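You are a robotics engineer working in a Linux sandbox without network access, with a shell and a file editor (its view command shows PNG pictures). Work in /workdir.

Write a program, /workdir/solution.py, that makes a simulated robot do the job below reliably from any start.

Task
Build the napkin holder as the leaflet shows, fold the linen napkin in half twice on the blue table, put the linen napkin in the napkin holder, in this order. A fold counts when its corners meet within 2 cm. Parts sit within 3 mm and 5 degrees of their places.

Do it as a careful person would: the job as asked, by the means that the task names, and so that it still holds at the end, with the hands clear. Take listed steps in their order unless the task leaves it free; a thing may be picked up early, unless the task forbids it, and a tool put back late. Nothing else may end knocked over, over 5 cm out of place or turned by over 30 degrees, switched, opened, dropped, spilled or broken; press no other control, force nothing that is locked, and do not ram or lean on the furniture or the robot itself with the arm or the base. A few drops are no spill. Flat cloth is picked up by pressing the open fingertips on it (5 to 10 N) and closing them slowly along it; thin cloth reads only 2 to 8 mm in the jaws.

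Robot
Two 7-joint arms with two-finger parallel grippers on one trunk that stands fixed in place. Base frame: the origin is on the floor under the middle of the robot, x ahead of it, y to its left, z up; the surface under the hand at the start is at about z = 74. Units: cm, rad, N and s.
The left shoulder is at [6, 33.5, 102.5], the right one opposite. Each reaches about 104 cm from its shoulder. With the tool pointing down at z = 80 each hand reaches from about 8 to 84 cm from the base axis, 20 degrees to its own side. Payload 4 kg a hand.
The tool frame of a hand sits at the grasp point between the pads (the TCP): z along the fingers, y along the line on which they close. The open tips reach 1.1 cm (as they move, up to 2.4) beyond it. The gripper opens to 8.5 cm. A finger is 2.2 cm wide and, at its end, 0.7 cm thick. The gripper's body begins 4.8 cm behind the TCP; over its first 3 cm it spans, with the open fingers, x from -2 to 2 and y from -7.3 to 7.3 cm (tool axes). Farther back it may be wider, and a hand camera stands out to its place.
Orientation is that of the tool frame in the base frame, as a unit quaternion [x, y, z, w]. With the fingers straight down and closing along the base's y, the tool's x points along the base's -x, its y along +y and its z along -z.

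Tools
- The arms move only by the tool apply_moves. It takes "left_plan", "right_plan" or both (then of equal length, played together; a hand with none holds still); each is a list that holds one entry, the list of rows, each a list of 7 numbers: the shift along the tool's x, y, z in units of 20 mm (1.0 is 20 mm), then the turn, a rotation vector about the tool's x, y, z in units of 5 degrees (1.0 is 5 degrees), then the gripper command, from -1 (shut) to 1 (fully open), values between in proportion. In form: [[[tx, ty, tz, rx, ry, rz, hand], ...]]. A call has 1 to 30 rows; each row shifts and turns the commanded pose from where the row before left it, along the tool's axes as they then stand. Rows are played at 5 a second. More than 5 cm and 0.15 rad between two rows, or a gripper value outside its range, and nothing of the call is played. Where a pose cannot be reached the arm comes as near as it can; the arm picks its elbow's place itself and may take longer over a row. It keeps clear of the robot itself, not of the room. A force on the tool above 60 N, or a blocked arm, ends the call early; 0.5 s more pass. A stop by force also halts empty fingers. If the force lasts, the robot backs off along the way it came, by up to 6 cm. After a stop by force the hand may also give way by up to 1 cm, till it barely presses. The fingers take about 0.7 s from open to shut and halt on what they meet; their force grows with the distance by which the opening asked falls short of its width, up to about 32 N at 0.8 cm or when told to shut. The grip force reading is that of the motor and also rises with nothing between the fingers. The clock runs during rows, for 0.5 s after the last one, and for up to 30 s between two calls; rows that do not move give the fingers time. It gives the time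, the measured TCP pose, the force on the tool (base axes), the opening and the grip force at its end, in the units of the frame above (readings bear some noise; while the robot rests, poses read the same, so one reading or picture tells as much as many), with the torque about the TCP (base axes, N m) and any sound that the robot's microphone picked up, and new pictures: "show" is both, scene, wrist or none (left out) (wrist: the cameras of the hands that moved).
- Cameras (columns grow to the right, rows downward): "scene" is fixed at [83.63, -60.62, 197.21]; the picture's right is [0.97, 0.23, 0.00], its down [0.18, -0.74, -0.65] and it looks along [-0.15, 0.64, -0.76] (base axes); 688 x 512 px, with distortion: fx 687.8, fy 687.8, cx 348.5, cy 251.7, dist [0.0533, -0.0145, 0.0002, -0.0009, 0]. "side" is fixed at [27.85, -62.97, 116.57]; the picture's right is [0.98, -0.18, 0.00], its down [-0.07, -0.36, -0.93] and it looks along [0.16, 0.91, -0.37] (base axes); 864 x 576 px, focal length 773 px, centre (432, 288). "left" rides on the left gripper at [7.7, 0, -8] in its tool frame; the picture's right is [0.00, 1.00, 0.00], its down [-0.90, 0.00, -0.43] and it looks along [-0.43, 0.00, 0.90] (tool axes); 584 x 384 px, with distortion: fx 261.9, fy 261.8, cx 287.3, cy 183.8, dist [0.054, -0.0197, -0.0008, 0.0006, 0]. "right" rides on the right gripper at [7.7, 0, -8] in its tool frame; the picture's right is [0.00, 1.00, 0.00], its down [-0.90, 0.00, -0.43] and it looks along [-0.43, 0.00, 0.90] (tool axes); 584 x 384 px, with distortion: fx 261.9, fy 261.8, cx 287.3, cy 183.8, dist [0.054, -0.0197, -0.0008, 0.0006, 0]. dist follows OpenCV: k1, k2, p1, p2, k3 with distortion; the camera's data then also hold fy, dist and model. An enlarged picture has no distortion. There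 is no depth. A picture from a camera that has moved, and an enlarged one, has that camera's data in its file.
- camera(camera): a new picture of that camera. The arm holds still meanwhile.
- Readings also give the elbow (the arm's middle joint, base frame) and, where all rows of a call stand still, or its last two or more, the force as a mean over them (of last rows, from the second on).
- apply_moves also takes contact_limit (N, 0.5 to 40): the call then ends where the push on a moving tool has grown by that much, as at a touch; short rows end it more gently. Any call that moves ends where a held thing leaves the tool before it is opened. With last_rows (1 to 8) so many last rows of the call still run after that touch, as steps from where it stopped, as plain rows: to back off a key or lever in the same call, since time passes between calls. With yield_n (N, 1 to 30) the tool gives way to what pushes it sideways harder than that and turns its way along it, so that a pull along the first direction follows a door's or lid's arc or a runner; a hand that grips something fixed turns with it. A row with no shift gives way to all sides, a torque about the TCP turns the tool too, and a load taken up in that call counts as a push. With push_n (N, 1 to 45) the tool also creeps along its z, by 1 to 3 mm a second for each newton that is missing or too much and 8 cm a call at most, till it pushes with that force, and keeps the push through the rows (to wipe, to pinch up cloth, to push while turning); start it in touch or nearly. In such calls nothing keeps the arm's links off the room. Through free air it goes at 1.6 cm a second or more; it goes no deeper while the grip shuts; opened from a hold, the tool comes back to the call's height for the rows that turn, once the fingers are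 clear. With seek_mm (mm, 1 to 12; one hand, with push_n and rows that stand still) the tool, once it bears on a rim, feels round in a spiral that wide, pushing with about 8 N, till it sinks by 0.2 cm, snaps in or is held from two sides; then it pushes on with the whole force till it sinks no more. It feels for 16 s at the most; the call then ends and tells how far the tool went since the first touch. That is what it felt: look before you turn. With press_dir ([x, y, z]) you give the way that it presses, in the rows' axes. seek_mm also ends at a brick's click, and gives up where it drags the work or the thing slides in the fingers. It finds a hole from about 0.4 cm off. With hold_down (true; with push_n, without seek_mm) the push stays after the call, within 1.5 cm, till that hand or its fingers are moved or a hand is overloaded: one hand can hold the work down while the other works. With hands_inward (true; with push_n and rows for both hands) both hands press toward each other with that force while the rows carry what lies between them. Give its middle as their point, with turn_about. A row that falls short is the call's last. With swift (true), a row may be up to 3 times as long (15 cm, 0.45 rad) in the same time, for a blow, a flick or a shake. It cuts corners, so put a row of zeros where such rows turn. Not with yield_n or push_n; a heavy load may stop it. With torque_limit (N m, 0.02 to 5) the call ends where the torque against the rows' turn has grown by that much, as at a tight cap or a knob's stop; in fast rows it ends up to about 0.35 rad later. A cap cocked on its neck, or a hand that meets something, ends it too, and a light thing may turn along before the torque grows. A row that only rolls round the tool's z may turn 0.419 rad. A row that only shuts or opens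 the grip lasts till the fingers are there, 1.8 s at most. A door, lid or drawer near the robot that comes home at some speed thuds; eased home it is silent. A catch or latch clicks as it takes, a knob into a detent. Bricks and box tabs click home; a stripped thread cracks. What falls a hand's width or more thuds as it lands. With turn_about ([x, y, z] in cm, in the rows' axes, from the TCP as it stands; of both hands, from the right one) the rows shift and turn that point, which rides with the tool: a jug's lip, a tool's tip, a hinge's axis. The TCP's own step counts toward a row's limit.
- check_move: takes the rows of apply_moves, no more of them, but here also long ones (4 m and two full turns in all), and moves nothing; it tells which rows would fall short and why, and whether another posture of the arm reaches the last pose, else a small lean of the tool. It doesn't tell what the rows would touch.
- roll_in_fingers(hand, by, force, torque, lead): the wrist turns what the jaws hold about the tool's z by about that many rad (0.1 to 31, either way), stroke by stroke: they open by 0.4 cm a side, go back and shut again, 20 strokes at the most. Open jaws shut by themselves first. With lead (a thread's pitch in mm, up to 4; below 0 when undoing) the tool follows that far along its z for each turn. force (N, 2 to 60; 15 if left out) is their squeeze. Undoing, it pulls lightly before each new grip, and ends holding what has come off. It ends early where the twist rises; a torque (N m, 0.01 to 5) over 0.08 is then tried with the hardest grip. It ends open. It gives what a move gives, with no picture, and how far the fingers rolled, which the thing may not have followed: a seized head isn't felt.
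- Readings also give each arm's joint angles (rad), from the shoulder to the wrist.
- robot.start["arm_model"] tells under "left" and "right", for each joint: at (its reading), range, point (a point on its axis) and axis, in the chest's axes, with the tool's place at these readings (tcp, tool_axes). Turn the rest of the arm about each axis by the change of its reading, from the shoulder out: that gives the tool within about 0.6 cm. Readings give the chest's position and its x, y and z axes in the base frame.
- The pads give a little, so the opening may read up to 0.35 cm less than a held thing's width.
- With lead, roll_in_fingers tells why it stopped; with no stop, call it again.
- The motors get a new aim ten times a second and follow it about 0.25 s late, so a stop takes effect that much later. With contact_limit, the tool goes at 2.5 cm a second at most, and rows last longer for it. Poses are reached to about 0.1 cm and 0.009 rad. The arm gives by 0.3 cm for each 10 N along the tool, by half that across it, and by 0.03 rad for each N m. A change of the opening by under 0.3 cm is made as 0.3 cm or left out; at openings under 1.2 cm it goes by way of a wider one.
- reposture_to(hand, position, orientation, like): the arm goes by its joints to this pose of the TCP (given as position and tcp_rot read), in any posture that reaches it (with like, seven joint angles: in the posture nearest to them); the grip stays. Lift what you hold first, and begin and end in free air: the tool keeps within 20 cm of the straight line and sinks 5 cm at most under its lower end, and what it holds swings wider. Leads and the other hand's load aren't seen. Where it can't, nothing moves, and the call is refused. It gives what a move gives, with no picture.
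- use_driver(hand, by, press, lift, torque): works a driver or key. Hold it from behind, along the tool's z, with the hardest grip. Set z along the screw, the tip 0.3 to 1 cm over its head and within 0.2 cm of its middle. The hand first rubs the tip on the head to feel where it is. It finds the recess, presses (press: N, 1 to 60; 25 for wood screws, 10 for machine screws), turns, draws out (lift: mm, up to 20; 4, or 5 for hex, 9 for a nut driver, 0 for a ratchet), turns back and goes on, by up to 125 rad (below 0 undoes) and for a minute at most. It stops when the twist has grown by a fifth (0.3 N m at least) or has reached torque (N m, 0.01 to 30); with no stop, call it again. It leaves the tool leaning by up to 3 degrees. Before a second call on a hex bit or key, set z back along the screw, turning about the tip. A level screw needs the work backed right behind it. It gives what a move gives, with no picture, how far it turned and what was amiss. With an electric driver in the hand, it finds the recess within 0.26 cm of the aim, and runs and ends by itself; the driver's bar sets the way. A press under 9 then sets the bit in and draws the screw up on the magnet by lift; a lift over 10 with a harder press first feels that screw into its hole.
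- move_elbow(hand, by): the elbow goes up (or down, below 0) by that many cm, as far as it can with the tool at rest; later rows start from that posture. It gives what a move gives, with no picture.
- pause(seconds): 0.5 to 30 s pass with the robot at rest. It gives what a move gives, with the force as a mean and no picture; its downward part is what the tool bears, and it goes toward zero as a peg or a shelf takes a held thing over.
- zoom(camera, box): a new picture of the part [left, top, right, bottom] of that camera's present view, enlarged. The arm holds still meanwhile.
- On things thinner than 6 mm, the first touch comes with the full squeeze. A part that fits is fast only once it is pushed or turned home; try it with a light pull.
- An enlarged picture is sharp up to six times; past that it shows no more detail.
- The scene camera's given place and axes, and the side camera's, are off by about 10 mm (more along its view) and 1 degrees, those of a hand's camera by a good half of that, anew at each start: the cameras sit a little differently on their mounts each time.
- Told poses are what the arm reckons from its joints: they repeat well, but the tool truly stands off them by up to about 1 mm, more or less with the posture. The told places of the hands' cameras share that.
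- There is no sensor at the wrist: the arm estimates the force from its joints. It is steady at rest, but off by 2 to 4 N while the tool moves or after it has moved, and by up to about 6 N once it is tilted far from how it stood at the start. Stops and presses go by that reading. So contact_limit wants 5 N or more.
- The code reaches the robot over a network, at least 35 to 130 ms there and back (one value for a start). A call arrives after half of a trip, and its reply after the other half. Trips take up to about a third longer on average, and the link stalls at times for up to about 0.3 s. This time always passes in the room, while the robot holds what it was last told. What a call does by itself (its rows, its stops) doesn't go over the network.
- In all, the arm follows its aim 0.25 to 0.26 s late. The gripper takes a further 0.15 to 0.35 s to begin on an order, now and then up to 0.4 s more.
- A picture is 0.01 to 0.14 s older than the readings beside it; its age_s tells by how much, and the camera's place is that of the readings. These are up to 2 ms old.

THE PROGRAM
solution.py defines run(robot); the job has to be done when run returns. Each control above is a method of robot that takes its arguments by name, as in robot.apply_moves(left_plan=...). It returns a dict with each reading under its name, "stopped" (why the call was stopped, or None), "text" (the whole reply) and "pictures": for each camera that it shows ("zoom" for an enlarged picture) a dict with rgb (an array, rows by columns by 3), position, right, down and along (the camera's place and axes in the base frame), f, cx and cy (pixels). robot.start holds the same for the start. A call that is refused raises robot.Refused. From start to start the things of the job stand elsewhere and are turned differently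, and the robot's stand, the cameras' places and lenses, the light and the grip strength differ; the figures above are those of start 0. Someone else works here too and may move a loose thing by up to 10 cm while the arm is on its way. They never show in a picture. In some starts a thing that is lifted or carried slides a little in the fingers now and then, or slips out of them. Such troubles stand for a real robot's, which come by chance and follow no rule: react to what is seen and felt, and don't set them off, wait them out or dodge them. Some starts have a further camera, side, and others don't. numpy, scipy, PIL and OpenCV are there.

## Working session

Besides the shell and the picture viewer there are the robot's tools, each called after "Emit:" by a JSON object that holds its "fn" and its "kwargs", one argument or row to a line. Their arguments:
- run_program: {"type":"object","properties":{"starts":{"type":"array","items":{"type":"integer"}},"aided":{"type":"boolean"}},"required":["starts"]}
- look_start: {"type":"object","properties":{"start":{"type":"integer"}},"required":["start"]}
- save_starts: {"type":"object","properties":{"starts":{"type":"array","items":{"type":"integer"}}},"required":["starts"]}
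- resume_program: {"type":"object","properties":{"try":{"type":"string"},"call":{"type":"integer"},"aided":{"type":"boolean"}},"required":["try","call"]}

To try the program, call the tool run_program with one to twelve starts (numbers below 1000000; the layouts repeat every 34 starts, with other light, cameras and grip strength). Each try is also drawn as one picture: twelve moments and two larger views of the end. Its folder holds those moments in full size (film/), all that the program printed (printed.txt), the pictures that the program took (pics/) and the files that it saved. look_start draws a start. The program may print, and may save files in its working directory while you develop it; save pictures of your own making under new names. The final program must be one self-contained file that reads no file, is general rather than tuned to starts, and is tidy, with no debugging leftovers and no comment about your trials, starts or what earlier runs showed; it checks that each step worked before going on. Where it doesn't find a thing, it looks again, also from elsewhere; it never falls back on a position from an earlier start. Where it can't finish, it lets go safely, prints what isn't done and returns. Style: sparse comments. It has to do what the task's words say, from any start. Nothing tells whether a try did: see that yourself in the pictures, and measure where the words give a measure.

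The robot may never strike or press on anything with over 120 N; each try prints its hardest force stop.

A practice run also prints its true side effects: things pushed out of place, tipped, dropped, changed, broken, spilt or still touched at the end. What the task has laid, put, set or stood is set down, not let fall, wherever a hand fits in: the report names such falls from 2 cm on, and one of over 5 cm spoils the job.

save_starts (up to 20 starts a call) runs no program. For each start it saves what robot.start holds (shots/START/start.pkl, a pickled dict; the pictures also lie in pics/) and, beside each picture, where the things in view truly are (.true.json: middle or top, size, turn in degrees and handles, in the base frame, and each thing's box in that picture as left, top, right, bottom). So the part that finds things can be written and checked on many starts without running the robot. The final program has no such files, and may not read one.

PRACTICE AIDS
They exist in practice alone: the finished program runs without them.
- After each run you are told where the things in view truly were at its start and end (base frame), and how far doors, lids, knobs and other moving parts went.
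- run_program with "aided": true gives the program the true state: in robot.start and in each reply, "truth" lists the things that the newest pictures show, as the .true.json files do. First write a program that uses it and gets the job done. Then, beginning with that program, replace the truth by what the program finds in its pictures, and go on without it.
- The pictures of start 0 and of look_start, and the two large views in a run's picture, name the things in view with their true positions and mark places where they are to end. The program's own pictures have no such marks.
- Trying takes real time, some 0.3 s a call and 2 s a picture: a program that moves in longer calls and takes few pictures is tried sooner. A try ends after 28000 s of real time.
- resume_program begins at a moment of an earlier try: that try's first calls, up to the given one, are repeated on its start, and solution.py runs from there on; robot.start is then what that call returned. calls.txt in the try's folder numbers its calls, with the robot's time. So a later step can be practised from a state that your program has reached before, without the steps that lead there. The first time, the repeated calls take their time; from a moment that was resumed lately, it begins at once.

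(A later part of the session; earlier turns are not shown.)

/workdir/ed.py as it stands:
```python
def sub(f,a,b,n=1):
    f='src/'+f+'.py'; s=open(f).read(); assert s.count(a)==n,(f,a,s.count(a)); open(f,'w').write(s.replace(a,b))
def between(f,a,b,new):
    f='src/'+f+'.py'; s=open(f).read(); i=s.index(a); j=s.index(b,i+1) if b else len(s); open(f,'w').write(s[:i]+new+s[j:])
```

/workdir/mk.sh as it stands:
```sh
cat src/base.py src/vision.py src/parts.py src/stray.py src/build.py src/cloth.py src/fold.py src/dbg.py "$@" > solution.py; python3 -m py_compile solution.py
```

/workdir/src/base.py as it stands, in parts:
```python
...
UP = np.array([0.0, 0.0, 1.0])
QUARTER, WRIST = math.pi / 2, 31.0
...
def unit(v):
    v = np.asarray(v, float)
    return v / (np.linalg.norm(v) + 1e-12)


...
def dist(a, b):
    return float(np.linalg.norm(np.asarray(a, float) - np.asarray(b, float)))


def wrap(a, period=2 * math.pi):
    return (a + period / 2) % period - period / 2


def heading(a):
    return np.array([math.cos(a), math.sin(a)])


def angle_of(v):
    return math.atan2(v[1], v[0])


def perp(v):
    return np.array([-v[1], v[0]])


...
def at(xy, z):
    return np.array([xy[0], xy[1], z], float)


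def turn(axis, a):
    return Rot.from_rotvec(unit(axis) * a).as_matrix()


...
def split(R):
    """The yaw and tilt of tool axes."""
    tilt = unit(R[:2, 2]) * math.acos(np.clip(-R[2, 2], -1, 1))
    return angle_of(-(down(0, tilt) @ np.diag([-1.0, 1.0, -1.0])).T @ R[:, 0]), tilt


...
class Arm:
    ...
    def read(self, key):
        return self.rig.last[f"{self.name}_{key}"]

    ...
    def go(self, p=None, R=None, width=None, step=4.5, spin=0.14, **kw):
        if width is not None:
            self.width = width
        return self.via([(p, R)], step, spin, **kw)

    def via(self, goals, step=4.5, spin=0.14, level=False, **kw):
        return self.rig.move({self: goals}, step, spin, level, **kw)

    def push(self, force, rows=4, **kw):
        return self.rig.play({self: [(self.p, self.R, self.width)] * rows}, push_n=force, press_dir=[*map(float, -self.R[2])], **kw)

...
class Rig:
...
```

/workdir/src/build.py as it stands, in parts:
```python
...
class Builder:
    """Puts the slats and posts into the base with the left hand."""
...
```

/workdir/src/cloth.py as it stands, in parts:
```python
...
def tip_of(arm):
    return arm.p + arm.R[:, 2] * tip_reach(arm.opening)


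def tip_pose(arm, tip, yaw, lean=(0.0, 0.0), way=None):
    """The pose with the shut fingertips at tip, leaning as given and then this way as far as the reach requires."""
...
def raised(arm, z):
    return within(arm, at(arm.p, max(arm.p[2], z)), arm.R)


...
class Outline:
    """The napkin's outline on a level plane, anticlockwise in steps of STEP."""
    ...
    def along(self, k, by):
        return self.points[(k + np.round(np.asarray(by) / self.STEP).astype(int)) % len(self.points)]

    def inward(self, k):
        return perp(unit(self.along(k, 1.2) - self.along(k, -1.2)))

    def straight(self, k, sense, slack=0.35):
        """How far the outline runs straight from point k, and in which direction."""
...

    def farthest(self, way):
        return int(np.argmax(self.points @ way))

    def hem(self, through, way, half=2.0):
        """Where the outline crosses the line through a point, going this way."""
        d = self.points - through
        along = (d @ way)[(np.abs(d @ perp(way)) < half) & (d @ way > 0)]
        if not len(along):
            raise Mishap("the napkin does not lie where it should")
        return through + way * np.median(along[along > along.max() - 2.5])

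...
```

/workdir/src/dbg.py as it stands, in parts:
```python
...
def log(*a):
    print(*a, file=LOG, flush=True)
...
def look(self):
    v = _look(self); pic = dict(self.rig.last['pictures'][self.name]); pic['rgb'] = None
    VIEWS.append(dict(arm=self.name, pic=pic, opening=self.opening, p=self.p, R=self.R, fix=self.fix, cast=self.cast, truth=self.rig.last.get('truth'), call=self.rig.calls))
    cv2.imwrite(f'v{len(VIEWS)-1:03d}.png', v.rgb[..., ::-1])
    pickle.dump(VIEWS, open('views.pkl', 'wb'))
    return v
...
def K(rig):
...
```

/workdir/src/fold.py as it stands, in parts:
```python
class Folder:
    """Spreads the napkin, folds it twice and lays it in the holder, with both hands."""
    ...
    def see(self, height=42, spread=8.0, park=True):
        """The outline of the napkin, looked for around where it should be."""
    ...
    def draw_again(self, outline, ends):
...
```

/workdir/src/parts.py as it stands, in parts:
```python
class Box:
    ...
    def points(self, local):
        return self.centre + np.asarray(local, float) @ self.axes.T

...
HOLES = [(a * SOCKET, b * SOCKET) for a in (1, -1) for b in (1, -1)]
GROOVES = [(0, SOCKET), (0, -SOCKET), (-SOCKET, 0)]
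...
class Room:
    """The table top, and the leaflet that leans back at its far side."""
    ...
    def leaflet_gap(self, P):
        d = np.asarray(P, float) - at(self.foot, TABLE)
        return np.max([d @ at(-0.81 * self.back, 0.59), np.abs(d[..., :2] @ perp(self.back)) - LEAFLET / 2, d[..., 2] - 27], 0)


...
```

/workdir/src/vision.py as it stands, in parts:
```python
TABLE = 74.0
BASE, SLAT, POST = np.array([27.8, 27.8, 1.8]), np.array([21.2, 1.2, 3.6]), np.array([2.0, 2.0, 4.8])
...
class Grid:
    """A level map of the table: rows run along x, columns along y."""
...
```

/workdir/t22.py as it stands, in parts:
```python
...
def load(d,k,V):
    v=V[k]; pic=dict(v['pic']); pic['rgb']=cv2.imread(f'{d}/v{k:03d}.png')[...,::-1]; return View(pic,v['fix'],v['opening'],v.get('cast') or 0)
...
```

View /workdir/v/a.png

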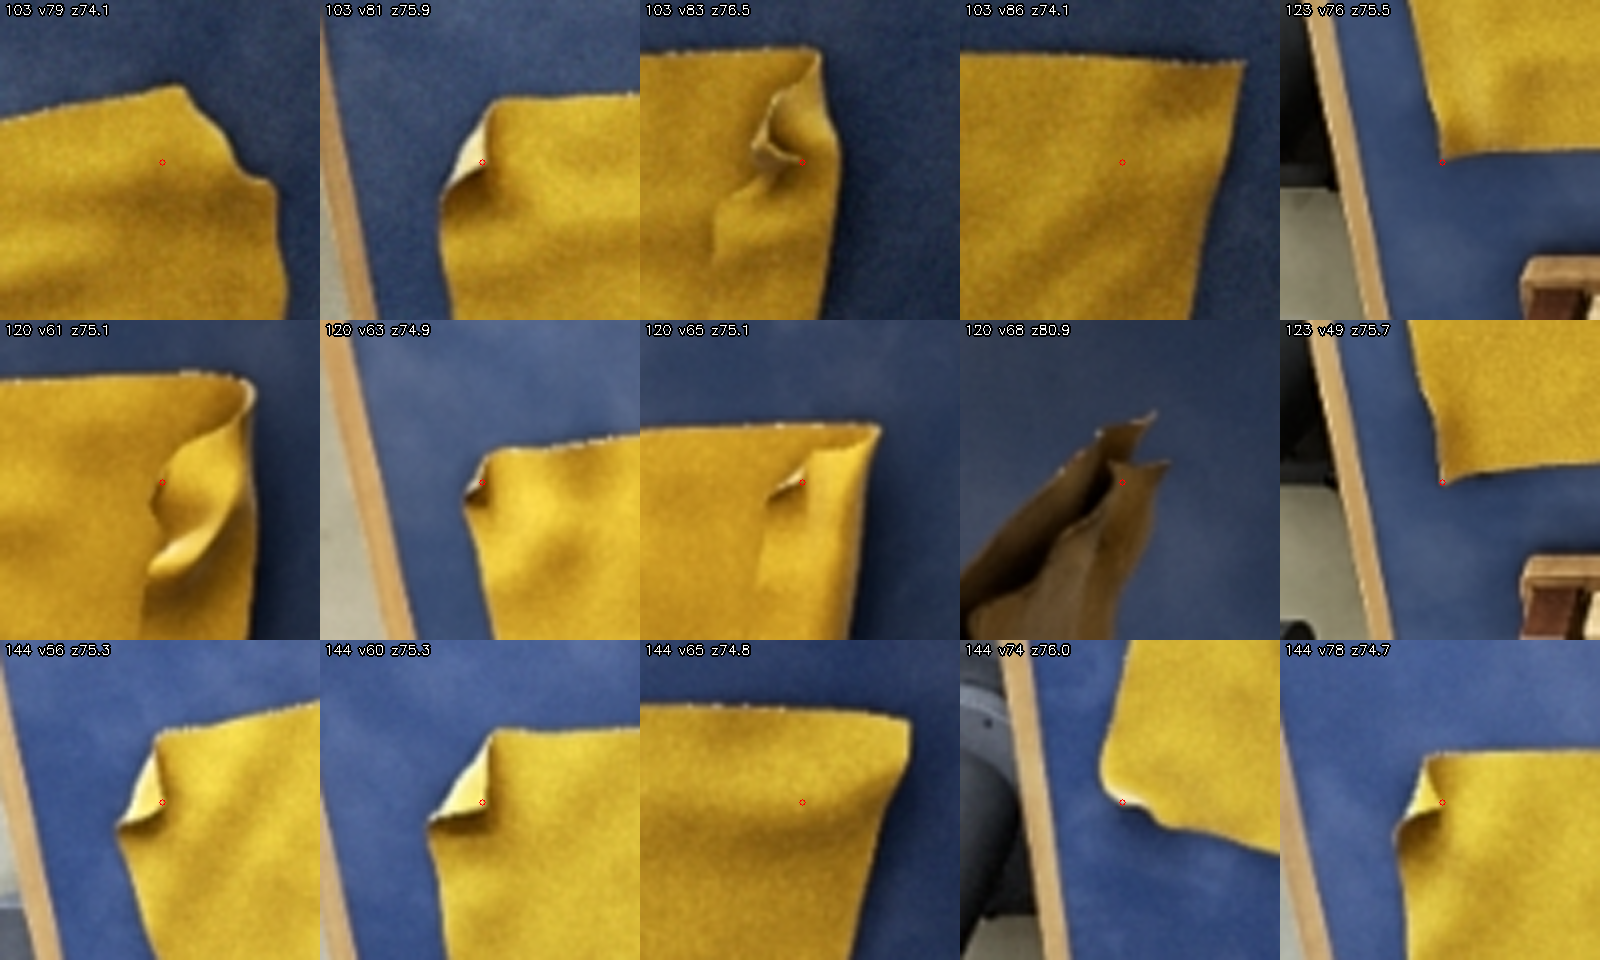

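```bash
cd /workdir; cat exp_f2.py; cat explib.py | head -60; grep -n "lane" runs/065_start144/log.txt | head -2; sed -n 254,259p runs/065_start144/calls.txt | cut -c1-150
```

```text
import os
def ticket(tag):
    for k in range(100):
        try: os.mkdir(f'/tmp/ticket_{tag}_{k}'); return k
        except OSError: pass
def folder0(robot):
    rig = Rig(robot)
    rig.left.fix=np.array([0.4969,-0.2007,0.5695,0.00485,-0.00303,-0.00601]); rig.left.cast=0.0
    rig.right.fix=np.array([0.3263,-0.1954,0.1852,0.01292,-0.00198,0.0003]); rig.right.cast=0.0085
    room=Room.__new__(Room); room.grid=grid=Grid((14, -22), (96, 112), 0.3); room.near=34.436; room.right=-9.4
    room.foot=np.array([80,41.]); room.back=unit([1,0.17])
    level = np.dstack([grid.xy, np.full(grid.xy.shape[:2], TABLE)])
    room.top = np.all((grid.xy > (room.near+.5, room.right)) & (grid.xy < (room.near + 64, 100)), -1) & (room.leaflet_gap(level) > 0.3)
    b=Builder(rig); b.room=room; b.base=Box(BASE,(53.1,5.18,74.9),turn(UP,-0.08+math.pi)); b.filled=GROOVES+HOLES; b.loose=[]
    return Folder(b)
A=((0.14, 6.5, 0.25), (0.4, 12, 0.5), (0.62, 11.5, 0.7), (0.82, 7.5, 0.87), (0.95, 3.2, 0.97), (1, 1.1, 1))
B=((0.1, 7.5, 0.25), (0.33, 14.5, 0.48), (0.55, 15.5, 0.6), (0.78, 11, 0.8), (0.94, 5, 0.95), (1, 1.1, 1))
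VAR=[dict(path=A,lean=0.6,off=(0,0.5,2.2)),dict(path=A,lean=0.4,off=(0,0.5,1.7)),dict(path=A,lean=0.2,off=(0,0.5,2.2))]
TAG='f2b'
def run(robot):
    k=ticket(TAG); v=VAR[k%len(VAR)]; log('VAR',k,v)
    f=folder0(robot); rig=f.rig; left,right=f.hands; left.width=right.width=0
    try:
        K0=np.array(nap(rig)['own_corners']); ORDER[:]=[1,0,3,2]
        corner,far=np.array([31.01,42.9]),np.array([66.51,42.9]); n=unit(far-corner)
        f.holds={left:(3.43-2.25-0.7,2.1),right:(3.43-2.25-0.3,15.6)}
        lean=v.get('lean',0.2); off=v.get('off',(0,0.5,0.5))
        S=[f.turned(at(corner + (far - corner) * t, TABLE + h), angle_of(n), share, (1.2 - 0.25 * t, 0.95 +(lean-0.95) * t), off) for t, h, share in v['path']]
        for s in S: log('  lean',split(s[right][1])[1],'clear',round(f.clearance(s[right],0,False),1))
        log('  open clear',f.clearance(jaw_pose(S[-1][right][0]+S[-1][right][1][:,2]*tip_reach(0),S[-1][right][1],1.9,-1),3.2,False))
        if v.get('steps'):
            for s in S:
                f.carry([s],2.0); rig.call('zoom',camera='scene',box=[200,130,440,310]); cv2.imwrite(f'z{rig.calls}.png',rig.last['pictures']['zoom']['rgb'][...,::-1]); log(nap(rig)['centre'],nap(rig)['own_corners'])
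        else: f.carry(S,2.0)
        dbg('took',f); log(nap(rig)['centre'])
        f.drop_flaps([right])
        right.via([within(right, right.p - right.R[:, 2] * 5, right.R), within(right, right.p + UP * 12 - at(n + perp(n), 0) * 5, right.R)], step=1.5)
        rig.play({left: [(*jaw_pose(tip_of(left), left.R, w), behind) for w, behind in ((0.6, 0.3), (1.2, 0.6), (1.8, 1.3), (2, 2), (2, 2), (2, 2))]})
        left.via([(left.p + at(perp(n) * 3.5, 0.1), None), within(left, left.p + at(perp(n) * 5, 9), left.R)], step=1.2)
        f.where = far - (n + perp(n)) * SIDE / 4
        f.see(34,0); log(nap(rig)['centre'])
    except Exception: log(traceback.format_exc())
def folder0(robot):
    rig = Rig(robot)
    rig.left.fix=np.array([0.056,-0.153,-0.112,0.0028,-0.0055,-0.0047])
    room=Room.__new__(Room); room.grid=grid=Grid((14, -22), (96, 112), 0.3); room.near=35.0; room.right=-9.4
    room.foot=np.array([73.4,45.8]); room.back=unit([1,0.09]); room.ends=(-14.3,28)
    level = np.dstack([grid.xy, np.full(grid.xy.shape[:2], TABLE)])
    room.top = np.all((grid.xy > (room.near, room.right)) & (grid.xy < (room.near + 64, 100)), -1) & (room.leaflet_gap(level) > 0.3)
    b=Builder(rig); b.room=room; b.base=Box(BASE,(56.6,6.3,74.9),turn(UP,math.radians(-6+180))); b.filled=GROOVES+HOLES
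    return Folder(rig,room,b.base,b.seated())
51:lane 34.275123596191406 29.36821561338294 [45.32 16.28 74.9 ] 0.08 Sat Dec 26 00:41:43 2026
68:lane 24.129894256591797 29.36821561338294 [45.68  5.1  74.9 ] 0.01 Sat Dec 26 00:44:32 2026
254 439.6 s camera
255 441.2 s apply_moves
256 441.3 s camera
257 444.9 s apply_moves
258 447.1 s apply_moves
259 448.6 s apply_moves
```

```bash
cd /workdir; cat > t38.py <<'EOF'
import sys,re,glob,numpy as np,pickle,cv2
exec(''.join(open(f'src/{n}.py').read() for n in 'base vision parts stray build cloth fold'.split()))
np.set_printoptions(precision=1,suppress=True,linewidth=200,sign=' ')
def outline(P):
    o=Outline.__new__(Outline); o.points=P; o.seen=np.ones(len(P),bool); o.centre=P.mean(0); return o
def ideal(o,k):
    lines=[]
    for s in (1,-1):
        q=o.along(k,s*np.arange(5.5,13,0.2)); m=q.mean(0); w=np.linalg.svd(q-m)[2][0]; w*=np.sign(w@(m-o.points[k])); lines.append((m,w,np.abs((q-m)@perp(w)).max()))
    (a,u,e1),(b,v,e2)=lines
    t=np.linalg.solve(np.c_[u,-v],b-a)[0]; C=a+u*t
    return C,np.linalg.norm(o.points-C,axis=1).min(),u@v,max(e1,e2)
rows=[]
if __name__=='__main__':
  for d in sorted(sum((glob.glob(f'runs/{r}_*') for r in sys.argv[1:]),[])):
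    try: L=[l for l in open(d+'/log.txt') if ' seen ' in l and ' K [' in l]; V=pickle.load(open(d+'/views.pkl','rb'))
    except: continue
    for l in L:
        a=float(re.search(r'area (\S+)',l)[1])
        if a<0.76: continue
        v=int(re.search(r' v(\d+)\]',l)[1]); o=outline(V[v]['outline']); K=np.array(eval(re.search(r'K (\S+)',l)[1]))
        for side,k in zip('RL',[o.farthest(-X-0.8*Y),o.farthest(-X+0.8*Y)]):
            C,n,c,e=ideal(o,k); dd=np.linalg.norm(K-at(C,74.1),axis=1); j=dd.argmin()
            rows.append((n,d[5:],v,side,f'area {a:.2f} cos {c:5.2f} bend {e:.2f} true {dd[j]:.1f} idx {j} z {K[j,2]}'))
  rows.sort(key=lambda r:-r[0])
  for r in rows:
    if r[0]>0.7: print(f'{r[0]:.2f}',*r[1:])
  print(len(rows), np.percentile([r[0] for r in rows],[25,50,75]))
  print([ (r[1],r[2],r[4]) for r in rows if r[0]<=0.7 and float(r[4].split()[7])>1.7])
EOF
python3 t38.py 060 061 062 065 071
```

```text
3.63 060_start116 46 R area 0.95 cos  0.45 bend 0.89 true 4.8 idx 1 z 74.1
2.33 071_start103 81 L area 0.88 cos -0.02 bend 0.14 true 3.8 idx 3 z 75.9
2.29 065_start144 56 L area 0.83 cos -0.02 bend 0.12 true 3.7 idx 3 z 75.3
2.22 071_start120 50 L area 0.80 cos  0.02 bend 0.41 true 2.7 idx 1 z 76.3
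2.03 065_start144 60 L area 0.90 cos -0.05 bend 0.09 true 3.4 idx 3 z 75.3
1.61 065_start146 45 R area 0.80 cos -0.07 bend 0.31 true 2.0 idx 2 z 76.0
1.49 065_start144 78 L area 0.90 cos -0.04 bend 0.13 true 2.7 idx 3 z 74.7
1.17 060_start105 49 L area 0.79 cos  0.09 bend 0.11 true 1.4 idx 1 z 74.7
1.12 060_start125 40 R area 0.87 cos  0.08 bend 0.25 true 0.8 idx 1 z 74.1
1.08 060_start114 48 R area 0.81 cos -0.01 bend 0.10 true 3.1 idx 0 z 74.6
1.07 061_start102 59 R area 0.90 cos  0.02 bend 0.08 true 1.1 idx 2 z 74.4
1.02 071_start120 63 L area 0.91 cos -0.05 bend 0.08 true 1.7 idx 3 z 74.9
1.02 062_start111 50 R area 0.78 cos -0.06 bend 0.25 true 0.7 idx 1 z 74.1
0.98 060_start107 39 L area 0.98 cos  0.01 bend 0.09 true 1.8 idx 3 z 75.5
0.93 061_start126 61 L area 0.88 cos -0.01 bend 0.07 true 1.4 idx 0 z 75.1
0.87 060_start129 62 L area 0.83 cos  0.08 bend 0.13 true 0.9 idx 0 z 74.5
0.86 062_start137 70 R area 0.89 cos  0.08 bend 0.07 true 0.6 idx 1 z 74.1
0.85 071_start103 83 R area 0.88 cos  0.06 bend 0.12 true 0.6 idx 1 z 74.1
0.82 065_start141 51 L area 0.82 cos  0.03 bend 0.12 true 1.1 idx 3 z 74.9
0.82 071_start115 59 R area 0.78 cos  0.04 bend 0.16 true 4.7 idx 2 z 74.8
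0.80 061_start126 61 R area 0.88 cos  0.05 bend 0.25 true 0.6 idx 3 z 74.1
0.79 060_start116 80 R area 0.88 cos  0.08 bend 0.19 true 0.7 idx 2 z 74.3
0.79 061_start102 59 L area 0.90 cos  0.00 bend 0.12 true 0.5 idx 1 z 74.1
0.78 061_start102 55 L area 0.80 cos  0.01 bend 0.10 true 0.5 idx 1 z 74.1
0.78 071_start103 81 R area 0.88 cos -0.01 bend 0.07 true 0.6 idx 2 z 74.1
0.77 065_start116 50 L area 0.95 cos  0.02 bend 0.11 true 0.5 idx 3 z 74.1
0.77 060_start133 58 R area 0.90 cos  0.01 bend 0.24 true 0.6 idx 0 z 74.1
0.77 071_start115 59 L area 0.78 cos  0.05 bend 0.12 true 0.6 idx 3 z 74.4
0.76 060_start110 91 L area 0.92 cos  0.01 bend 0.13 true 0.9 idx 1 z 74.7
0.76 071_start108 62 R area 0.90 cos  0.04 bend 0.09 true 0.6 idx 3 z 74.1
0.75 062_start141 50 L area 0.78 cos -0.03 bend 0.12 true 0.6 idx 3 z 74.1
0.73 062_start141 48 L area 0.77 cos -0.02 bend 0.12 true 0.6 idx 3 z 74.1
0.73 062_start116 64 R area 0.92 cos  0.05 bend 0.13 true 0.6 idx 0 z 74.1
0.73 065_start137 69 R area 0.91 cos -0.01 bend 0.11 true 0.6 idx 3 z 74.1
0.73 060_start116 78 L area 0.85 cos  0.03 bend 0.28 true 0.9 idx 0 z 74.3
0.72 071_start120 61 L area 0.85 cos  0.03 bend 0.07 true 0.7 idx 2 z 74.1
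0.72 065_start106 71 L area 0.85 cos  0.03 bend 0.12 true 0.3 idx 3 z 74.1
0.71 061_start116 50 R area 0.90 cos  0.01 bend 0.12 true 2.3 idx 1 z 75.6
306 [ 0.2  0.4  0.5]
[('060_start112', 59, 'area 0.81 cos  0.01 bend 0.07 true 4.4 idx 2 z 75.6'), ('065_start141', 51, 'area 0.82 cos  0.04 bend 0.17 true 5.0 idx 2 z 75.9'), ('060_start105', 53, 'area 0.92 cos  0.02 bend 0.10 true 1.9 idx 2 z 75.7'), ('061_start111', 52, 'area 0.83 cos -0.04 bend 0.08 true 2.8 idx 1 z 74.1'), ('071_start115', 62, 'area 0.78 cos  0.02 bend 0.15 true 3.6 idx 2 z 74.4'), ('062_start113', 61, 'area 0.77 cos -0.07 bend 0.10 true 3.0 idx 1 z 74.1'), ('071_start123', 49, 'area 0.91 cos  0.09 bend 0.08 true 1.9 idx 2 z 75.7'), ('062_start113', 58, 'area 0.77 cos -0.03 bend 0.11 true 2.8 idx 1 z 74.1'), ('062_start137', 68, 'area 0.80 cos  0.03 bend 0.06 true 2.8 idx 0 z 74.8'), ('065_start141', 53, 'area 0.82 cos -0.04 bend 0.11 true 2.4 idx 1 z 74.1'), ('061_start111', 50, 'area 0.80 cos -0.09 bend 0.17 true 2.6 idx 0 z 74.2'), ('071_start124', 40, 'area 0.80 cos -0.02 bend 0.06 true 5.2 idx 1 z 74.1'), ('071_start103', 79, 'area 0.96 cos -0.21 bend 0.04 true 2.7 idx 0 z 74.1'), ('060_start105', 49, 'area 0.79 cos -0.17 bend 0.20 true 4.6 idx 2 z 74.2'), ('071_start115', 64, 'area 0.80 cos -0.13 bend 0.09 true 3.9 idx 1 z 74.1'), ('061_start111', 47, 'area 0.81 cos -0.03 bend 0.10 true 2.9 idx 0 z 74.4'), ('062_start113', 63, 'area 0.83 cos  0.02 bend 0.10 true 3.7 idx 2 z 76.8'), ('060_start114', 58, 'area 0.83 cos  0.01 bend 0.10 true 3.8 idx 1 z 74.6'), ('071_start115', 66, 'area 0.83 cos -0.00 bend 0.07 true 2.9 idx 2 z 74.5'), ('062_start113', 65, 'area 0.85 cos -0.11 bend 0.18 true 2.4 idx 1 z 74.1'), ('071_start106', 61, 'area 0.77 cos -0.00 bend 0.10 true 3.8 idx 1 z 74.2'), ('062_start113',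 67, 'area 0.90 cos -0.01 bend 0.14 true 2.0 idx 2 z 75.7')]
```

```bash
cd /workdir; cat > e5.py <<'EOF'
from ed import *
sub('cloth', '''    def farthest(self, way):''', '''    def dog_ear(self, k):
        """Where the hems beside point k would meet, the way inward from there, and how much is missing."""
        hems = [self.along(k, sense * np.arange(5.5, 13, self.STEP)) for sense in (1, -1)]
        one, other = (unit(hem[-12:].mean(0) - hem[:12].mean(0)) for hem in hems)
        bowed = max(np.ptp(hem @ perp(way)) for hem, way in zip(hems, (one, other)))
        if abs(one @ other) > 0.2 or bowed > 0.7:
            return self.points[k], self.inward(k), 0.0
        corner = hems[0].mean(0) + one * np.linalg.solve(np.c_[one, -other], hems[1].mean(0) - hems[0].mean(0))[0]
        return corner, unit(one + other), np.linalg.norm(self.points - corner, axis=1).min()

    def farthest(self, way):''')
EOF
python3 e5.py
python3 - <<'EOF'
import pickle
V=pickle.load(open('/workdir/runs/065_start144/views.pkl','rb'))
for a in ('left','right'):
    w=[x for x in V[:57] if x['arm']==a][-1]; print(a,list(w['fix'].round(5)),w['cast'])
EOF
grep -E "leaflet" runs/065_start144/printed.txt | head -3; python3 - <<'EOF'
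import pickle
V=pickle.load(open('/workdir/runs/065_start144/views.pkl','rb'))
print([t for w in V for t in (w['truth'] or []) if t['name'] in('leaflet',)][0])
EOF
grep -n "def leaflet_gap" -A8 src/parts.py; grep -n "class Room" -A32 src/parts.py
```

```text
left [np.float64(0.01245), np.float64(-0.12408), np.float64(1.43935), np.float64(-0.00686), np.float64(-0.003), np.float64(0.00441)] 0.0
right [np.float64(-0.07333), np.float64(-0.33994), np.float64(-0.2287), np.float64(0.0096), np.float64(0.00301), np.float64(-0.00237)] 0.014916032552719116
{'name': 'leaflet', 'centre': [82.5, 48.7, 87.3], 'size': [42.0, 19.3, 26.5], 'yaw': -85.0, 'tilt': 0, 'foot_top_z': [74.0, 100.5]}
247:    def leaflet_gap(self, P):
248-        d = np.asarray(P, float) - at(self.foot, TABLE)
249-        return np.max([d @ at(-0.81 * self.back, 0.59), np.abs(d[..., :2] @ perp(self.back)) - LEAFLET / 2, d[..., 2] - 27], 0)
250-
251-
252-def largest(mask):
253-    blobs, n = ndimage.label(mask)
254-    return blobs == 1 + np.argmax(np.bincount(blobs.ravel())[1:]) if n else mask
216:class Room:
217-    """The table top, and the leaflet that leans back at its far side."""
218-
219-    def __init__(self, views):
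220-        self.grid = grid = Grid((14, -22), (96, 112), 0.3)
221-        votes = sum(np.where(m < -0.5, 1.01, -1) * ok for m, ok in (grid.seen(v, v.thing, TABLE) for v in views))
222-        blue = largest(grid.grown(grid.grown(votes > 0, -0.7), 0.7))
223-        front = grid.xy[np.argmax(blue, 0), 0, 0][blue.any(0)]
224-        self.near = float(front[np.abs(front - np.percentile(front, 30)) < 0.5].mean()) - RIM
225-        self.right = float(np.percentile(grid.xy[0, np.argmax(blue, 1), 1][blue.any(1)], 20))
226-        self.foot, self.back = self.find_leaflet(views, blue)
227-        level = np.dstack([grid.xy, np.full(blue.shape, TABLE)])
228-        self.top = np.all((grid.xy > (self.near + 0.5, self.right)) & (grid.xy < (self.near + 64, 100)), -1) & (self.leaflet_gap(level) > 0.3)
229-
230-    def find_leaflet(self, views, blue):
231-        """The middle of the leaflet's foot, a bright edge of known length, and the way that it leans."""
232-        grid = self.grid
233-        layers = [grid.seen(v, v.colour[..., 0].copy(), TABLE) for v in views]
234-        red = np.ma.median(np.ma.array([m for m, _ in layers], mask=[~ok for _, ok in layers]), 0)
235-        paper = np.clip((red - np.ma.median(red[blue])) / 6, 0, 1).filled(0.3).astype(np.float32)
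236-        xy = np.stack(np.mgrid[-50:51, -90:91], -1) * grid.cell
237-        angles, scores = np.arange(-0.4, 0.4, 0.02), []
238-        for a in angles:
239-            deep, wide = xy @ heading(a), np.abs(xy @ perp(heading(a))) - LEAFLET / 2
240-            zones = [(0, 1.5, wide < 0, 1), (0, 7, wide < 0, 1), (-1.5, 0, wide < 0, -1), (0, 2, (wide > 0) & (wide < 3), -0.4)]
241-            masks = [((deep > lo) & (deep < hi) & side, weight) for lo, hi, side, weight in zones]
242-            scores.append(cv2.filter2D(paper, -1, sum(m * w / m.sum() for m, w in masks)))
243-        likely = (np.abs(grid.xy[..., 0] - self.near - 44) < 14) & (np.abs(grid.xy[..., 1] - 45) < 25)
244-        k, i, j = np.unravel_index(np.argmax(np.array(scores) - 9 * ~likely), (len(angles), *blue.shape))
245-        return grid.xy[i, j], heading(angles[k])
246-
247-    def leaflet_gap(self, P):
248-        d = np.asarray(P, float) - at(self.foot, TABLE)
```

```bash
cd /workdir; cat > exp_ear.py <<'EOF'
import os
def ticket(tag):
    for k in range(100):
        try: os.mkdir(f'/tmp/ticket_{tag}_{k}'); return k
        except OSError: pass
def folder0(robot):
    rig = Rig(robot)
    rig.left.fix=np.array([0.01245,-0.12408,1.43935,-0.00686,-0.003,0.00441]); rig.left.cast=0.0
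    rig.right.fix=np.array([-0.07333,-0.33994,-0.2287,0.0096,0.00301,-0.00237]); rig.right.cast=0.015
    room=Room.__new__(Room); room.grid=grid=Grid((14, -22), (96, 112), 0.3); room.near=29.368; room.right=-9.4
    room.foot=np.array([73,48.]); room.back=unit([1,0.087])
    level = np.dstack([grid.xy, np.full(grid.xy.shape[:2], TABLE)])
    room.top = np.all((grid.xy > (room.near+.5, room.right)) & (grid.xy < (room.near + 64, 100)), -1) & (room.leaflet_gap(level) > 0.3)
    b=Builder(rig); b.room=room; b.base=Box(BASE,(45.68,5.1,74.9),turn(UP,0.01)); b.filled=GROOVES+HOLES; b.loose=[]
    f=Folder(b); f.where=np.array([49.,44.]); return f
def smooth(self, corner, inward, lean=0.5, h=0.45, force=8, end=1.2):
    left = self.left
    pose = lambda d, height: tip_pose(left, at(corner + inward * d, TABLE + height), angle_of(inward) - QUARTER, -inward * lean)
    left.width = 0
    left.via([raised(left, 86), pose(7, 10), pose(7, 2)])
    left.via([pose(5.5, h), pose(end, h)], step=0.8)
    left.look(); log('swept',K(self.rig),left.force)
    left.push(force, rows=10)
    left.look(); log('pressed',K(self.rig),left.force,tip_of(left))
    left.go(left.p + UP * 4, step=1.5)
def ears(f):
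    o=f.see(); ends=[o.farthest(-X - 0.8 * Y), o.farthest(-X + 0.8 * Y)]
    E=[o.dog_ear(k) for k in ends]; log('ears',E)
    return o,ends,E
def run(robot):
    f=folder0(robot); rig=f.rig; left,right=f.hands
    try:
        o,ends,E=ears(f)
        smooth(f,*E[1][:2])
        o,ends,E=ears(f)
        if E[1][2]>0.8:
            smooth(f,*E[1][:2],lean=0.2,h=0.3,force=15)
            o,ends,E=ears(f)
        f.draw_again(o,ends)
        o,ends,E=ears(f)
        f.draw_again(o,ends)
        o,ends,E=ears(f)
    except Exception: log(traceback.format_exc())
EOF
sh mk.sh exp_ear.py
```

```text
(no output)
```

Emit:
{"fn": "resume_program", "kwargs": {
  "try": "065_start144",
  "call": 256,
  "aided": true
}}

```text
start 144: the program ran to its end; ended at 546 s after 52 calls; force stops 0; side effects: none; picture: runs/072_start144/film.png
truly, at the start (base frame, cm): napkin holder middle [45.4, 16.2, 74.9], turned -85.0 degrees; corner post middle [46.0, 58.2, 76.4], turned -2.0 degrees; corner post middle [39.3, 68.2, 76.4], turned -81.0 degrees; corner post middle [66.4, 44.1, 76.4], turned 26.0 degrees; corner post middle [50.2, 41.3, 76.4], turned 151.0 degrees; side slat middle [38.1, 52.2, 75.8], turned -81.0 degrees; side slat middle [56.2, 46.8, 75.8], turned -81.0 degrees; side slat middle [61.6, 48.2, 75.8], turned -94.0 degrees; linen napkin middle [46.9, 74.8, 76.0], its own corners [[49.3, 72.6, 74.3], [56.0, 71.7, 74.9], [52.5, 61.8, 74.1], [31.3, 79.6, 74.2]], 31% lying open; blue table top [63.5, 49.0, 74.0], turned 180.0 degrees; napkin holder top [45.4, 16.2, 75.8], turned -85.0 degrees
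truly, at the end (base frame, cm): napkin holder middle [45.6, 5.1, 74.9], turned -89.0 degrees; corner post middle [33.3, 17.1, 77.0], turned 1.0 degrees; corner post middle [57.7, 17.4, 77.0], turned -89.0 degrees; corner post middle [33.6, -7.2, 77.0], turned 1.0 degrees; corner post middle [58.0, -7.0, 77.0], turned -179.0 degrees; side slat middle [57.8, 5.2, 76.7], turned -89.0 degrees; side slat middle [45.5, 17.2, 76.7], turned 1.0 degrees; side slat middle [45.7, -7.1, 76.7], turned -179.0 degrees; linen napkin middle [50.4, 45.1, 74.1], its own corners [[62.5, 63.3, 75.7], [62.7, 28.7, 74.6], [34.0, 26.5, 74.2], [34.2, 60.6, 74.7]], 91% lying open; blue table top [63.5, 49.0, 74.0], turned 180.0 degrees; napkin holder top [45.6, 5.1, 75.8], turned -89.0 degrees; leaflet middle [82.5, 48.7, 87.3], turned -85.0 degrees
```

```bash
cd /workdir; cut -c1-260 runs/072_start144/log.txt; ls runs/072_start144
```

```text
[445s c4 v1] seen area 0.827 M [51.45 41.51] a 0.18 size 32.72 36.01 notch [0.66 2.86 3.33 2.12] hidden 0 K [[62.4,62.0,74.6],[61.0,27.4,74.6],[40.6,21.1,74.1],[35.5,53.9,75.3]] pairs 21.4 28.1 max 46.3 top 76.0
ears [(array([40.66, 21.3 ]), array([0.49, 0.87]), np.float64(0.16909057326755172)), (array([32.48, 55.55]), array([ 0.82, -0.57]), np.float64(2.1727884469356233))]
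swept K [[62.4,62.0,74.6],[61.0,27.4,74.6],[40.6,21.1,74.1],[32.8,55.5,74.9]] pairs 21.4 30.3 max 46.3 top 76.0 [-1.4  0.3 -1.3]
pressed K [[62.4,62.0,74.6],[61.0,27.4,74.6],[40.6,21.1,74.1],[32.7,55.5,74.3]] pairs 21.4 30.4 max 46.3 top 76.0 [-1.5  0.7  7.6] [33.49 54.83 74.25]
[460s c14 v5] seen area 0.829 M [51.5  41.52] a 0.19 size 32.72 35.91 notch [0.68 1.65 3.49 1.92] hidden 0 K [[62.4,62.0,74.6],[61.0,27.4,74.6],[40.6,21.1,74.1],[33.7,55.0,75.8]] pairs 21.4 29.6 max 46.3 top 76.0
ears [(array([40.49, 21.28]), array([0.5 , 0.87]), np.float64(0.2585111467742132)), (array([32.24, 55.67]), array([ 0.83, -0.56]), np.float64(1.2609121185945593))]
swept K [[62.4,62.0,74.6],[61.0,27.4,74.6],[40.6,21.1,74.1],[32.6,55.5,74.4]] pairs 21.4 30.5 max 46.3 top 76.0 [ 0.7  0.4 -0.5]
pressed K [[62.4,62.0,74.6],[61.0,27.4,74.6],[40.6,21.1,74.1],[32.7,55.5,74.2]] pairs 21.4 30.4 max 46.3 top 76.0 [-1.5 -0.7 14.5] [33.24 55.02 74.12]
[475s c24 v9] seen area 0.830 M [51.58 41.46] a 0.19 size 32.78 35.85 notch [0.66 1.53 3.64 1.79] hidden 0 K [[62.4,62.0,74.6],[61.0,27.4,74.6],[40.6,21.1,74.1],[33.6,55.1,75.8]] pairs 21.4 29.6 max 46.3 top 76.0
ears [(array([40.5 , 21.17]), array([0.5 , 0.87]), np.float64(0.2023588576916695)), (array([32.25, 55.55]), array([ 0.83, -0.56]), np.float64(1.1414563465413161))]
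[485s c28 v9] pinched r [42.69 23.3  74.14] lean 0.00 F 8.6 w 0.16 l [35.71 54.17 74.08] lean 0.00 F 8.0 w 0.2
[507s c38 v11] seen area 0.886 M [49.24 46.54] a -0.03 size 32.14 36.08 notch [0.5  0.93 1.29 1.12] hidden 0 K [[34.1,65.1,74.1],[33.3,29.8,74.1],[61.4,28.8,75.1],[63.1,62.6,74.9]] pairs 28.1 29.1 max 45.4 top 76.1
ears [(array([33.1 , 29.46]), array([0.71, 0.7 ]), np.float64(0.6310604108583586)), (array([33.77, 65.06]), array([ 0.68, -0.73]), np.float64(0.46769165401470986))]
[523s c42 v11] pinched r [35.92 31.86 74.19] lean 0.06 F 7.7 w 0.2 l [36.44 63.55 74.08] lean 0.00 F 7.7 w 0.29
[546s c52 v13] seen area 0.910 M [49.4  44.82] a 0.04 size 32.93 36.15 notch [0.78 1.69 0.67 0.61] hidden 0 K [[62.5,63.3,75.7],[62.7,28.7,74.6],[34.0,26.5,74.2],[34.2,60.6,74.7]] pairs 28.4 28.8 max 46.6 top 76.0
ears [(array([33.62, 26.39]), array([0.68, 0.73]), np.float64(0.5063911664263814)), (array([32.68, 61.84]), array([ 0.73, -0.68]), np.float64(1.115603764553017))]
calls.txt
film
film.png
log.txt
pics
printed.txt
solution.py
v000.png
v001.png
v002.png
v003.png
v004.png
v005.png
v006.png
v007.png
v008.png
v009.png
v010.png
v011.png
v012.png
v013.png
views.pkl
```

```bash
cd /workdir; cat > t39.py <<'EOF'
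import pickle,numpy as np,cv2,sys,glob,re
exec(''.join(open(f'src/{n}.py').read() for n in 'base vision parts stray build cloth fold'.split()))
np.set_printoptions(precision=2,suppress=True,linewidth=200)
def notch(P):
    c,_,deg=cv2.minAreaRect(P.astype(np.float32)); n=heading(wrap(math.radians(deg),QUARTER)); Q=(P-c)@np.c_[n,perp(n)]
    lo,hi=Q.min(0),Q.max(0)
    return np.array([np.linalg.norm(Q-k,axis=1).min() for k in ((lo[0],hi[1]),hi,(hi[0],lo[1]),lo)]),hi-lo
out=[]
for d in sorted(sum((glob.glob(f'runs/{r}_*') for r in sys.argv[1:]),[])):
    L=[l for l in open(d+'/log.txt') if '] ' in l and 'TEXT' not in l and 'lane' not in l]
    for i,l in enumerate(L):
        if 'seen' in l and 'F2' in l and 'took' in L[i-1] and i+1<len(L) and 'seen' in L[i+1] and 'F2' in L[i+1]:
            V=pickle.load(open(d+'/views.pkl','rb')); r=[]
            for k in L[i:i+2]:
                v=int(re.search(r' v(\d+)\]',k)[1]); r+=[re.search(r'max (\S+)',k)[1],*notch(V[v]['outline'])]
            fin=[re.search(r'size (\S+ \S+).*max (\S+)',k).groups() for k in L[i:] if 'stowed' in k and 'F2' in k]
            out.append((float(r[3]),d[5:],*r,fin[:1]))
for o in sorted(out,key=lambda o:-o[0]): print(*o[1:])
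EOF
python3 t39.py 060 061 062 065 071
```

```text
(no output)
```

```bash
cd /workdir; sed -i "s/ and 'lane' not in l\]/ and 'lane' not in l and not re.search(r'\\\\] (base|part|cal) ',l)]/" t39.py; python3 t39.py 060 061 062 065 071
```

```text
060_start110 12.2 [0.36 0.73 0.78 0.78] [18.24 18.86] 12.3 [0.55 0.73 0.86 0.34] [11.91 18.44] [('20.19 20.62', '4.8')]
071_start108 2.1 [0.87 1.07 1.03 0.76] [17.83 19.07] 2.6 [1.15 1.71 0.62 0.43] [18.6  18.89] [('18.22 19.02', '2.6')]
071_start117 2.1 [0.72 1.28 0.92 0.47] [18.31 18.99] 2.2 [1.58 0.38 0.58 0.64] [18.52 18.44] [('18.23 17.78', '1.5')]
060_start112 2.0 [0.38 0.64 1.   0.47] [18.45 18.64] 2.1 [0.11 0.55 0.77 0.06] [12.   17.96] [('19.16 18.28', '2.6')]
071_start115 2.0 [0.67 0.88 0.48 0.33] [18.4  18.65] 2.0 [0.99 0.39 0.38 0.76] [18.73 18.62] [('18.40 18.50', '0.9')]
065_start120 1.9 [0.3  0.5  0.97 0.65] [18.01 18.53] 1.8 [0.88 0.24 0.62 0.57] [18.34 18.27] [('18.06 17.65', '2.6')]
061_start109 2.1 [0.66 0.68 1.73 0.58] [17.68 18.43] 1.7 [1.56 1.29 0.8  0.74] [18.71 16.84] [('18.80 18.09', '1.7')]
071_start123 1.7 [0.56 0.73 0.76 0.48] [18.34 18.63] 1.7 [0.9  0.38 0.47 0.77] [18.46 18.28] [('18.30 18.30', '0.7')]
061_start111 1.5 [1.23 0.98 0.77 0.39] [18.29 19.05] 1.6 [0.95 0.67 0.68 0.84] [19.   18.45] [('17.26 18.19', '1.5')]
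062_start141 1.6 [0.44 0.51 1.04 0.56] [18.2  18.85] 1.6 [0.55 0.78 0.63 0.41] [18.63 18.53] [('18.15 18.19', '4.4')]
065_start116 1.8 [0.35 0.93 0.87 0.37] [18.25 18.6 ] 1.6 [0.9  0.81 0.46 0.53] [18.61 18.63] [('18.24 18.51', '1.3')]
071_start122 1.6 [0.53 1.01 1.   0.34] [18.03 18.63] 1.6 [1.01 0.92 0.46 0.65] [18.61 18.42] [('18.14 18.40', '1.1')]
060_start125 1.4 [0.37 0.67 0.67 0.49] [18.08 18.86] 1.5 [1.47 0.65 0.6  0.04] [12.42 18.3 ] [('18.96 19.50', '4.0')]
061_start113 1.5 [0.87 0.61 0.65 0.63] [18.01 18.69] 1.4 [0.94 0.46 0.65 0.72] [18.75 18.17] []
065_start133 1.6 [0.39 0.58 0.82 0.5 ] [18.22 18.46] 1.4 [0.73 0.5  0.41 0.57] [18.46 18.15] [('18.06 18.22', '0.8')]
065_start146 1.4 [0.82 0.63 1.33 0.44] [18.52 18.75] 1.4 [0.79 0.68 0.48 0.75] [18.74 18.46] [('18.19 18.07', '0.8')]
071_start119 1.4 [0.51 0.87 0.46 0.39] [18.49 18.78] 1.4 [1.18 0.53 0.41 0.92] [18.91 19.04] [('18.48 18.43', '1.8')]
071_start127 1.4 [0.58 0.9  0.56 0.38] [18.42 18.86] 1.4 [1.18 0.36 0.45 0.81] [18.73 18.77] [('18.47 18.27', '0.9')]
065_start113 1.5 [0.54 0.6  1.08 0.56] [18.4  18.55] 1.3 [0.63 1.06 0.98 0.44] [18.42 18.8 ] [('18.17 17.84', '1.8')]
062_start111 1.2 [0.57 0.72 0.21 0.35] [18.03 18.3 ] 1.2 [0.81 0.31 0.48 0.68] [18.41 18.04] [('18.10 18.11', '1.7')]
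065_start109 1.4 [0.75 0.28 1.07 0.48] [18.17 18.62] 1.2 [0.5  0.57 0.56 0.43] [18.15 17.89] [('18.24 18.56', '0.8')]
065_start111 1.3 [1.07 1.09 0.93 0.31] [18.52 18.56] 1.2 [0.89 0.61 0.37 0.8 ] [18.73 18.41] [('18.61 17.84', '1.4')]
060_start105 1.3 [0.45 0.68 0.25 0.6 ] [18.1  18.46] 1.1 [0.29 0.64 0.23 0.05] [11.86 18.03] [('18.22 17.97', '1.1')]
060_start107 1.1 [1.02 0.79 0.44 0.51] [18.04 18.53] 1.1 [0.05 0.77 0.53 0.11] [11.85 18.19] [('18.04 18.71', '3.3')]
060_start118 1.4 [0.49 0.95 0.86 0.36] [18.32 18.82] 1.1 [0.69 0.83 0.56 0.07] [11.91 18.05] [('18.14 19.20', '2.3')]
061_start120 1.1 [0.49 0.8  0.68 0.5 ] [18.11 18.8 ] 1.1 [1.18 0.27 0.43 0.96] [18.61 18.26] []
062_start139 1.1 [0.52 0.77 0.36 0.6 ] [18.3  18.34] 1.1 [0.7  0.31 0.61 0.7 ] [18.14 18.24] [('17.68 18.15', '1.6')]
071_start106 1.2 [0.49 0.8  1.05 0.36] [18.23 18.68] 1.1 [1.1  1.08 0.3  0.67] [18.66 18.48] [('18.31 18.02', '1.0')]
060_start121 1.3 [0.51 0.56 1.   0.73] [18.04 18.58] 1.0 [0.26 0.58 0.7  0.05] [11.55 18.04] []
062_start116 1.1 [0.32 0.53 0.51 0.66] [17.99 18.45] 1.0 [0.65 0.3  0.58 0.46] [18.43 18.08] [('18.45 18.54', '0.8')]
061_start104 0.8 [0.32 0.62 0.6  0.67] [18.23 18.66] 0.9 [1.02 0.45 0.65 0.39] [18.6  17.97] [('18.29 18.19', '0.8')]
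065_start106 1.4 [0.31 1.1  1.38 0.38] [17.6  18.83] 0.9 [0.88 0.74 0.3  0.33] [18.62 17.3 ] [('18.61 18.09', '1.8')]
065_start141 0.9 [0.38 0.82 1.03 0.41] [18.33 18.77] 0.9 [0.94 0.53 0.37 0.51] [18.57 18.4 ] [('18.44 17.84', '0.6')]
071_start124 0.9 [0.74 0.84 0.77 0.41] [18.41 18.76] 0.9 [0.94 0.52 0.32 0.74] [18.62 18.65] [('18.45 18.00', '0.7')]
061_start116 0.8 [0.34 0.66 0.37 0.57] [17.81 18.4 ] 0.8 [0.81 0.37 0.63 0.62] [18.46 18.1 ] [('18.46 18.40', '0.9')]
062_start106 1.0 [0.27 0.75 0.75 0.63] [18.27 18.46] 0.8 [0.72 0.44 0.62 0.52] [18.31 18.12] [('18.12 18.20', '3.1')]
062_start146 0.7 [0.5  0.89 0.62 0.6 ] [18.18 18.68] 0.8 [0.9  0.53 0.59 0.46] [18.5 18.3] []
065_start129 1.0 [0.86 0.78 0.48 0.65] [18.53 18.44] 0.8 [0.55 0.45 0.67 0.5 ] [18.31 18.23] [('17.92 18.36', '0.6')]
061_start106 0.7 [0.39 0.85 0.69 0.53] [18.1 18.7] 0.6 [0.77 0.63 0.39 0.48] [18.37 18.15] [('18.41 18.15', '4.0')]
062_start153 0.6 [0.53 0.64 0.66 0.61] [18.24 18.48] 0.6 [0.84 0.45 0.72 0.57] [18.41 18.32] [('18.45 18.01', '0.5')]
071_start113 0.6 [0.54 0.81 0.9  0.5 ] [18.35 18.76] 0.6 [0.98 0.36 0.41 0.86] [18.6  18.47] [('17.99 17.50', '0.8')]
```

```bash
cd /workdir; cat > t40.py <<'EOF'
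import pickle,numpy as np,cv2
exec(''.join(open(f'src/{n}.py').read() for n in 'base vision parts stray build cloth fold'.split()))
np.set_printoptions(precision=2,suppress=True,linewidth=200,sign=' ')
def outline(P):
    o=Outline.__new__(Outline); o.points=P; o.seen=np.ones(len(P),bool); o.centre=P.mean(0); return o
R=pickle.load(open('f1b.pkl','rb')); A=[]
for r in R:
    if max(np.linalg.norm(r['ne'][:2]),np.linalg.norm(r['fa'][:2]))>1.7: continue
    o=outline(r['P']); ends=[o.farthest(-X-0.8*Y),o.farthest(-X+0.8*Y)]
    E=[o.dog_ear(k) for k in ends]; C=[e[0] for e in E]
    lr,ll=dist(C[0],r['right']),dist(C[1],r['left'])
    hems=[o.along(k,s*np.arange(0,24,.2)) for k,s in zip(ends,(1,-1))]
    m=[h[np.argmin(np.abs(np.linalg.norm(h-c,axis=1)-17.9))] for h,c in zip(hems,C)]
    sk=dist(C[0],m[1])-dist(C[1],m[0])
    A.append([r['skew'],sk,lr-ll,(lr+ll)/2,(r['ne'][0]+r['fa'][0])/2,(r['ne'][1]-r['fa'][1])/2,(r['ne'][1]+r['fa'][1])/2,dist(*C),dist(*m),E[0][2],E[1][2],min(o.straight(k+s*12,s,0.7)[0] for k,s in zip(ends,(1,-1))),min(o.straight(k,s,0.7)[0] for k,s in zip(ends,(1,-1)))])
A=np.array(A); print(len(A),'\nmean',A.mean(0),'\nsd  ',A.std(0),'\nmin ',A.min(0),'\nmax ',A.max(0))
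for name,j in (('F1x',4),('delta',5),('y',6)):
    for cols in ([0],[1],[1,2],[1,2,3]):
        M=np.c_[np.ones(len(A)),A[:,cols]-np.where(np.array(cols)==3,17.9,0)]; w=np.linalg.lstsq(M,A[:,j],rcond=None)[0]; print(name,cols,w,round((M@w-A[:,j]).std(),2))
EOF
python3 t40.py
```

```text
55 
mean [  0.16   0.13   0.08  17.84   0.17   0.06   0.21  35.49  35.23   0.37   0.38  28.87  31.29] 
sd   [ 0.53  0.63  0.32  0.14  0.54  0.26  0.2   0.28  0.29  0.2   0.17  2.17  2.16] 
min  [-1.03 -1.1  -0.78 17.52 -0.6  -0.55 -0.15 34.7  34.5   0.05  0.06 23.2  25.6 ] 
max  [  1.22   1.76   1.02  18.13   1.15   0.6    0.8   35.95  35.71   0.82   0.96  33.2   35.6 ]
F1x [0] [ 0.3  -0.85] 0.3
F1x [1] [ 0.23 -0.45] 0.46
F1x [1, 2] [ 0.2  -0.57  0.47] 0.44
F1x [1, 2, 3] [ 0.24 -0.54  0.45  0.63] 0.43
delta [0] [ 0.09 -0.15] 0.25
delta [1] [ 0.07 -0.09] 0.26
delta [1, 2] [ 0.07 -0.09  0.01] 0.26
delta [1, 2, 3] [ 0.08 -0.09  0.01  0.09] 0.26
y [0] [ 0.21  0.01] 0.2
y [1] [ 0.21 -0.  ] 0.2
y [1, 2] [ 0.21 -0.    0.  ] 0.2
y [1, 2, 3] [ 0.2  -0.01  0.01 -0.24] 0.2
```

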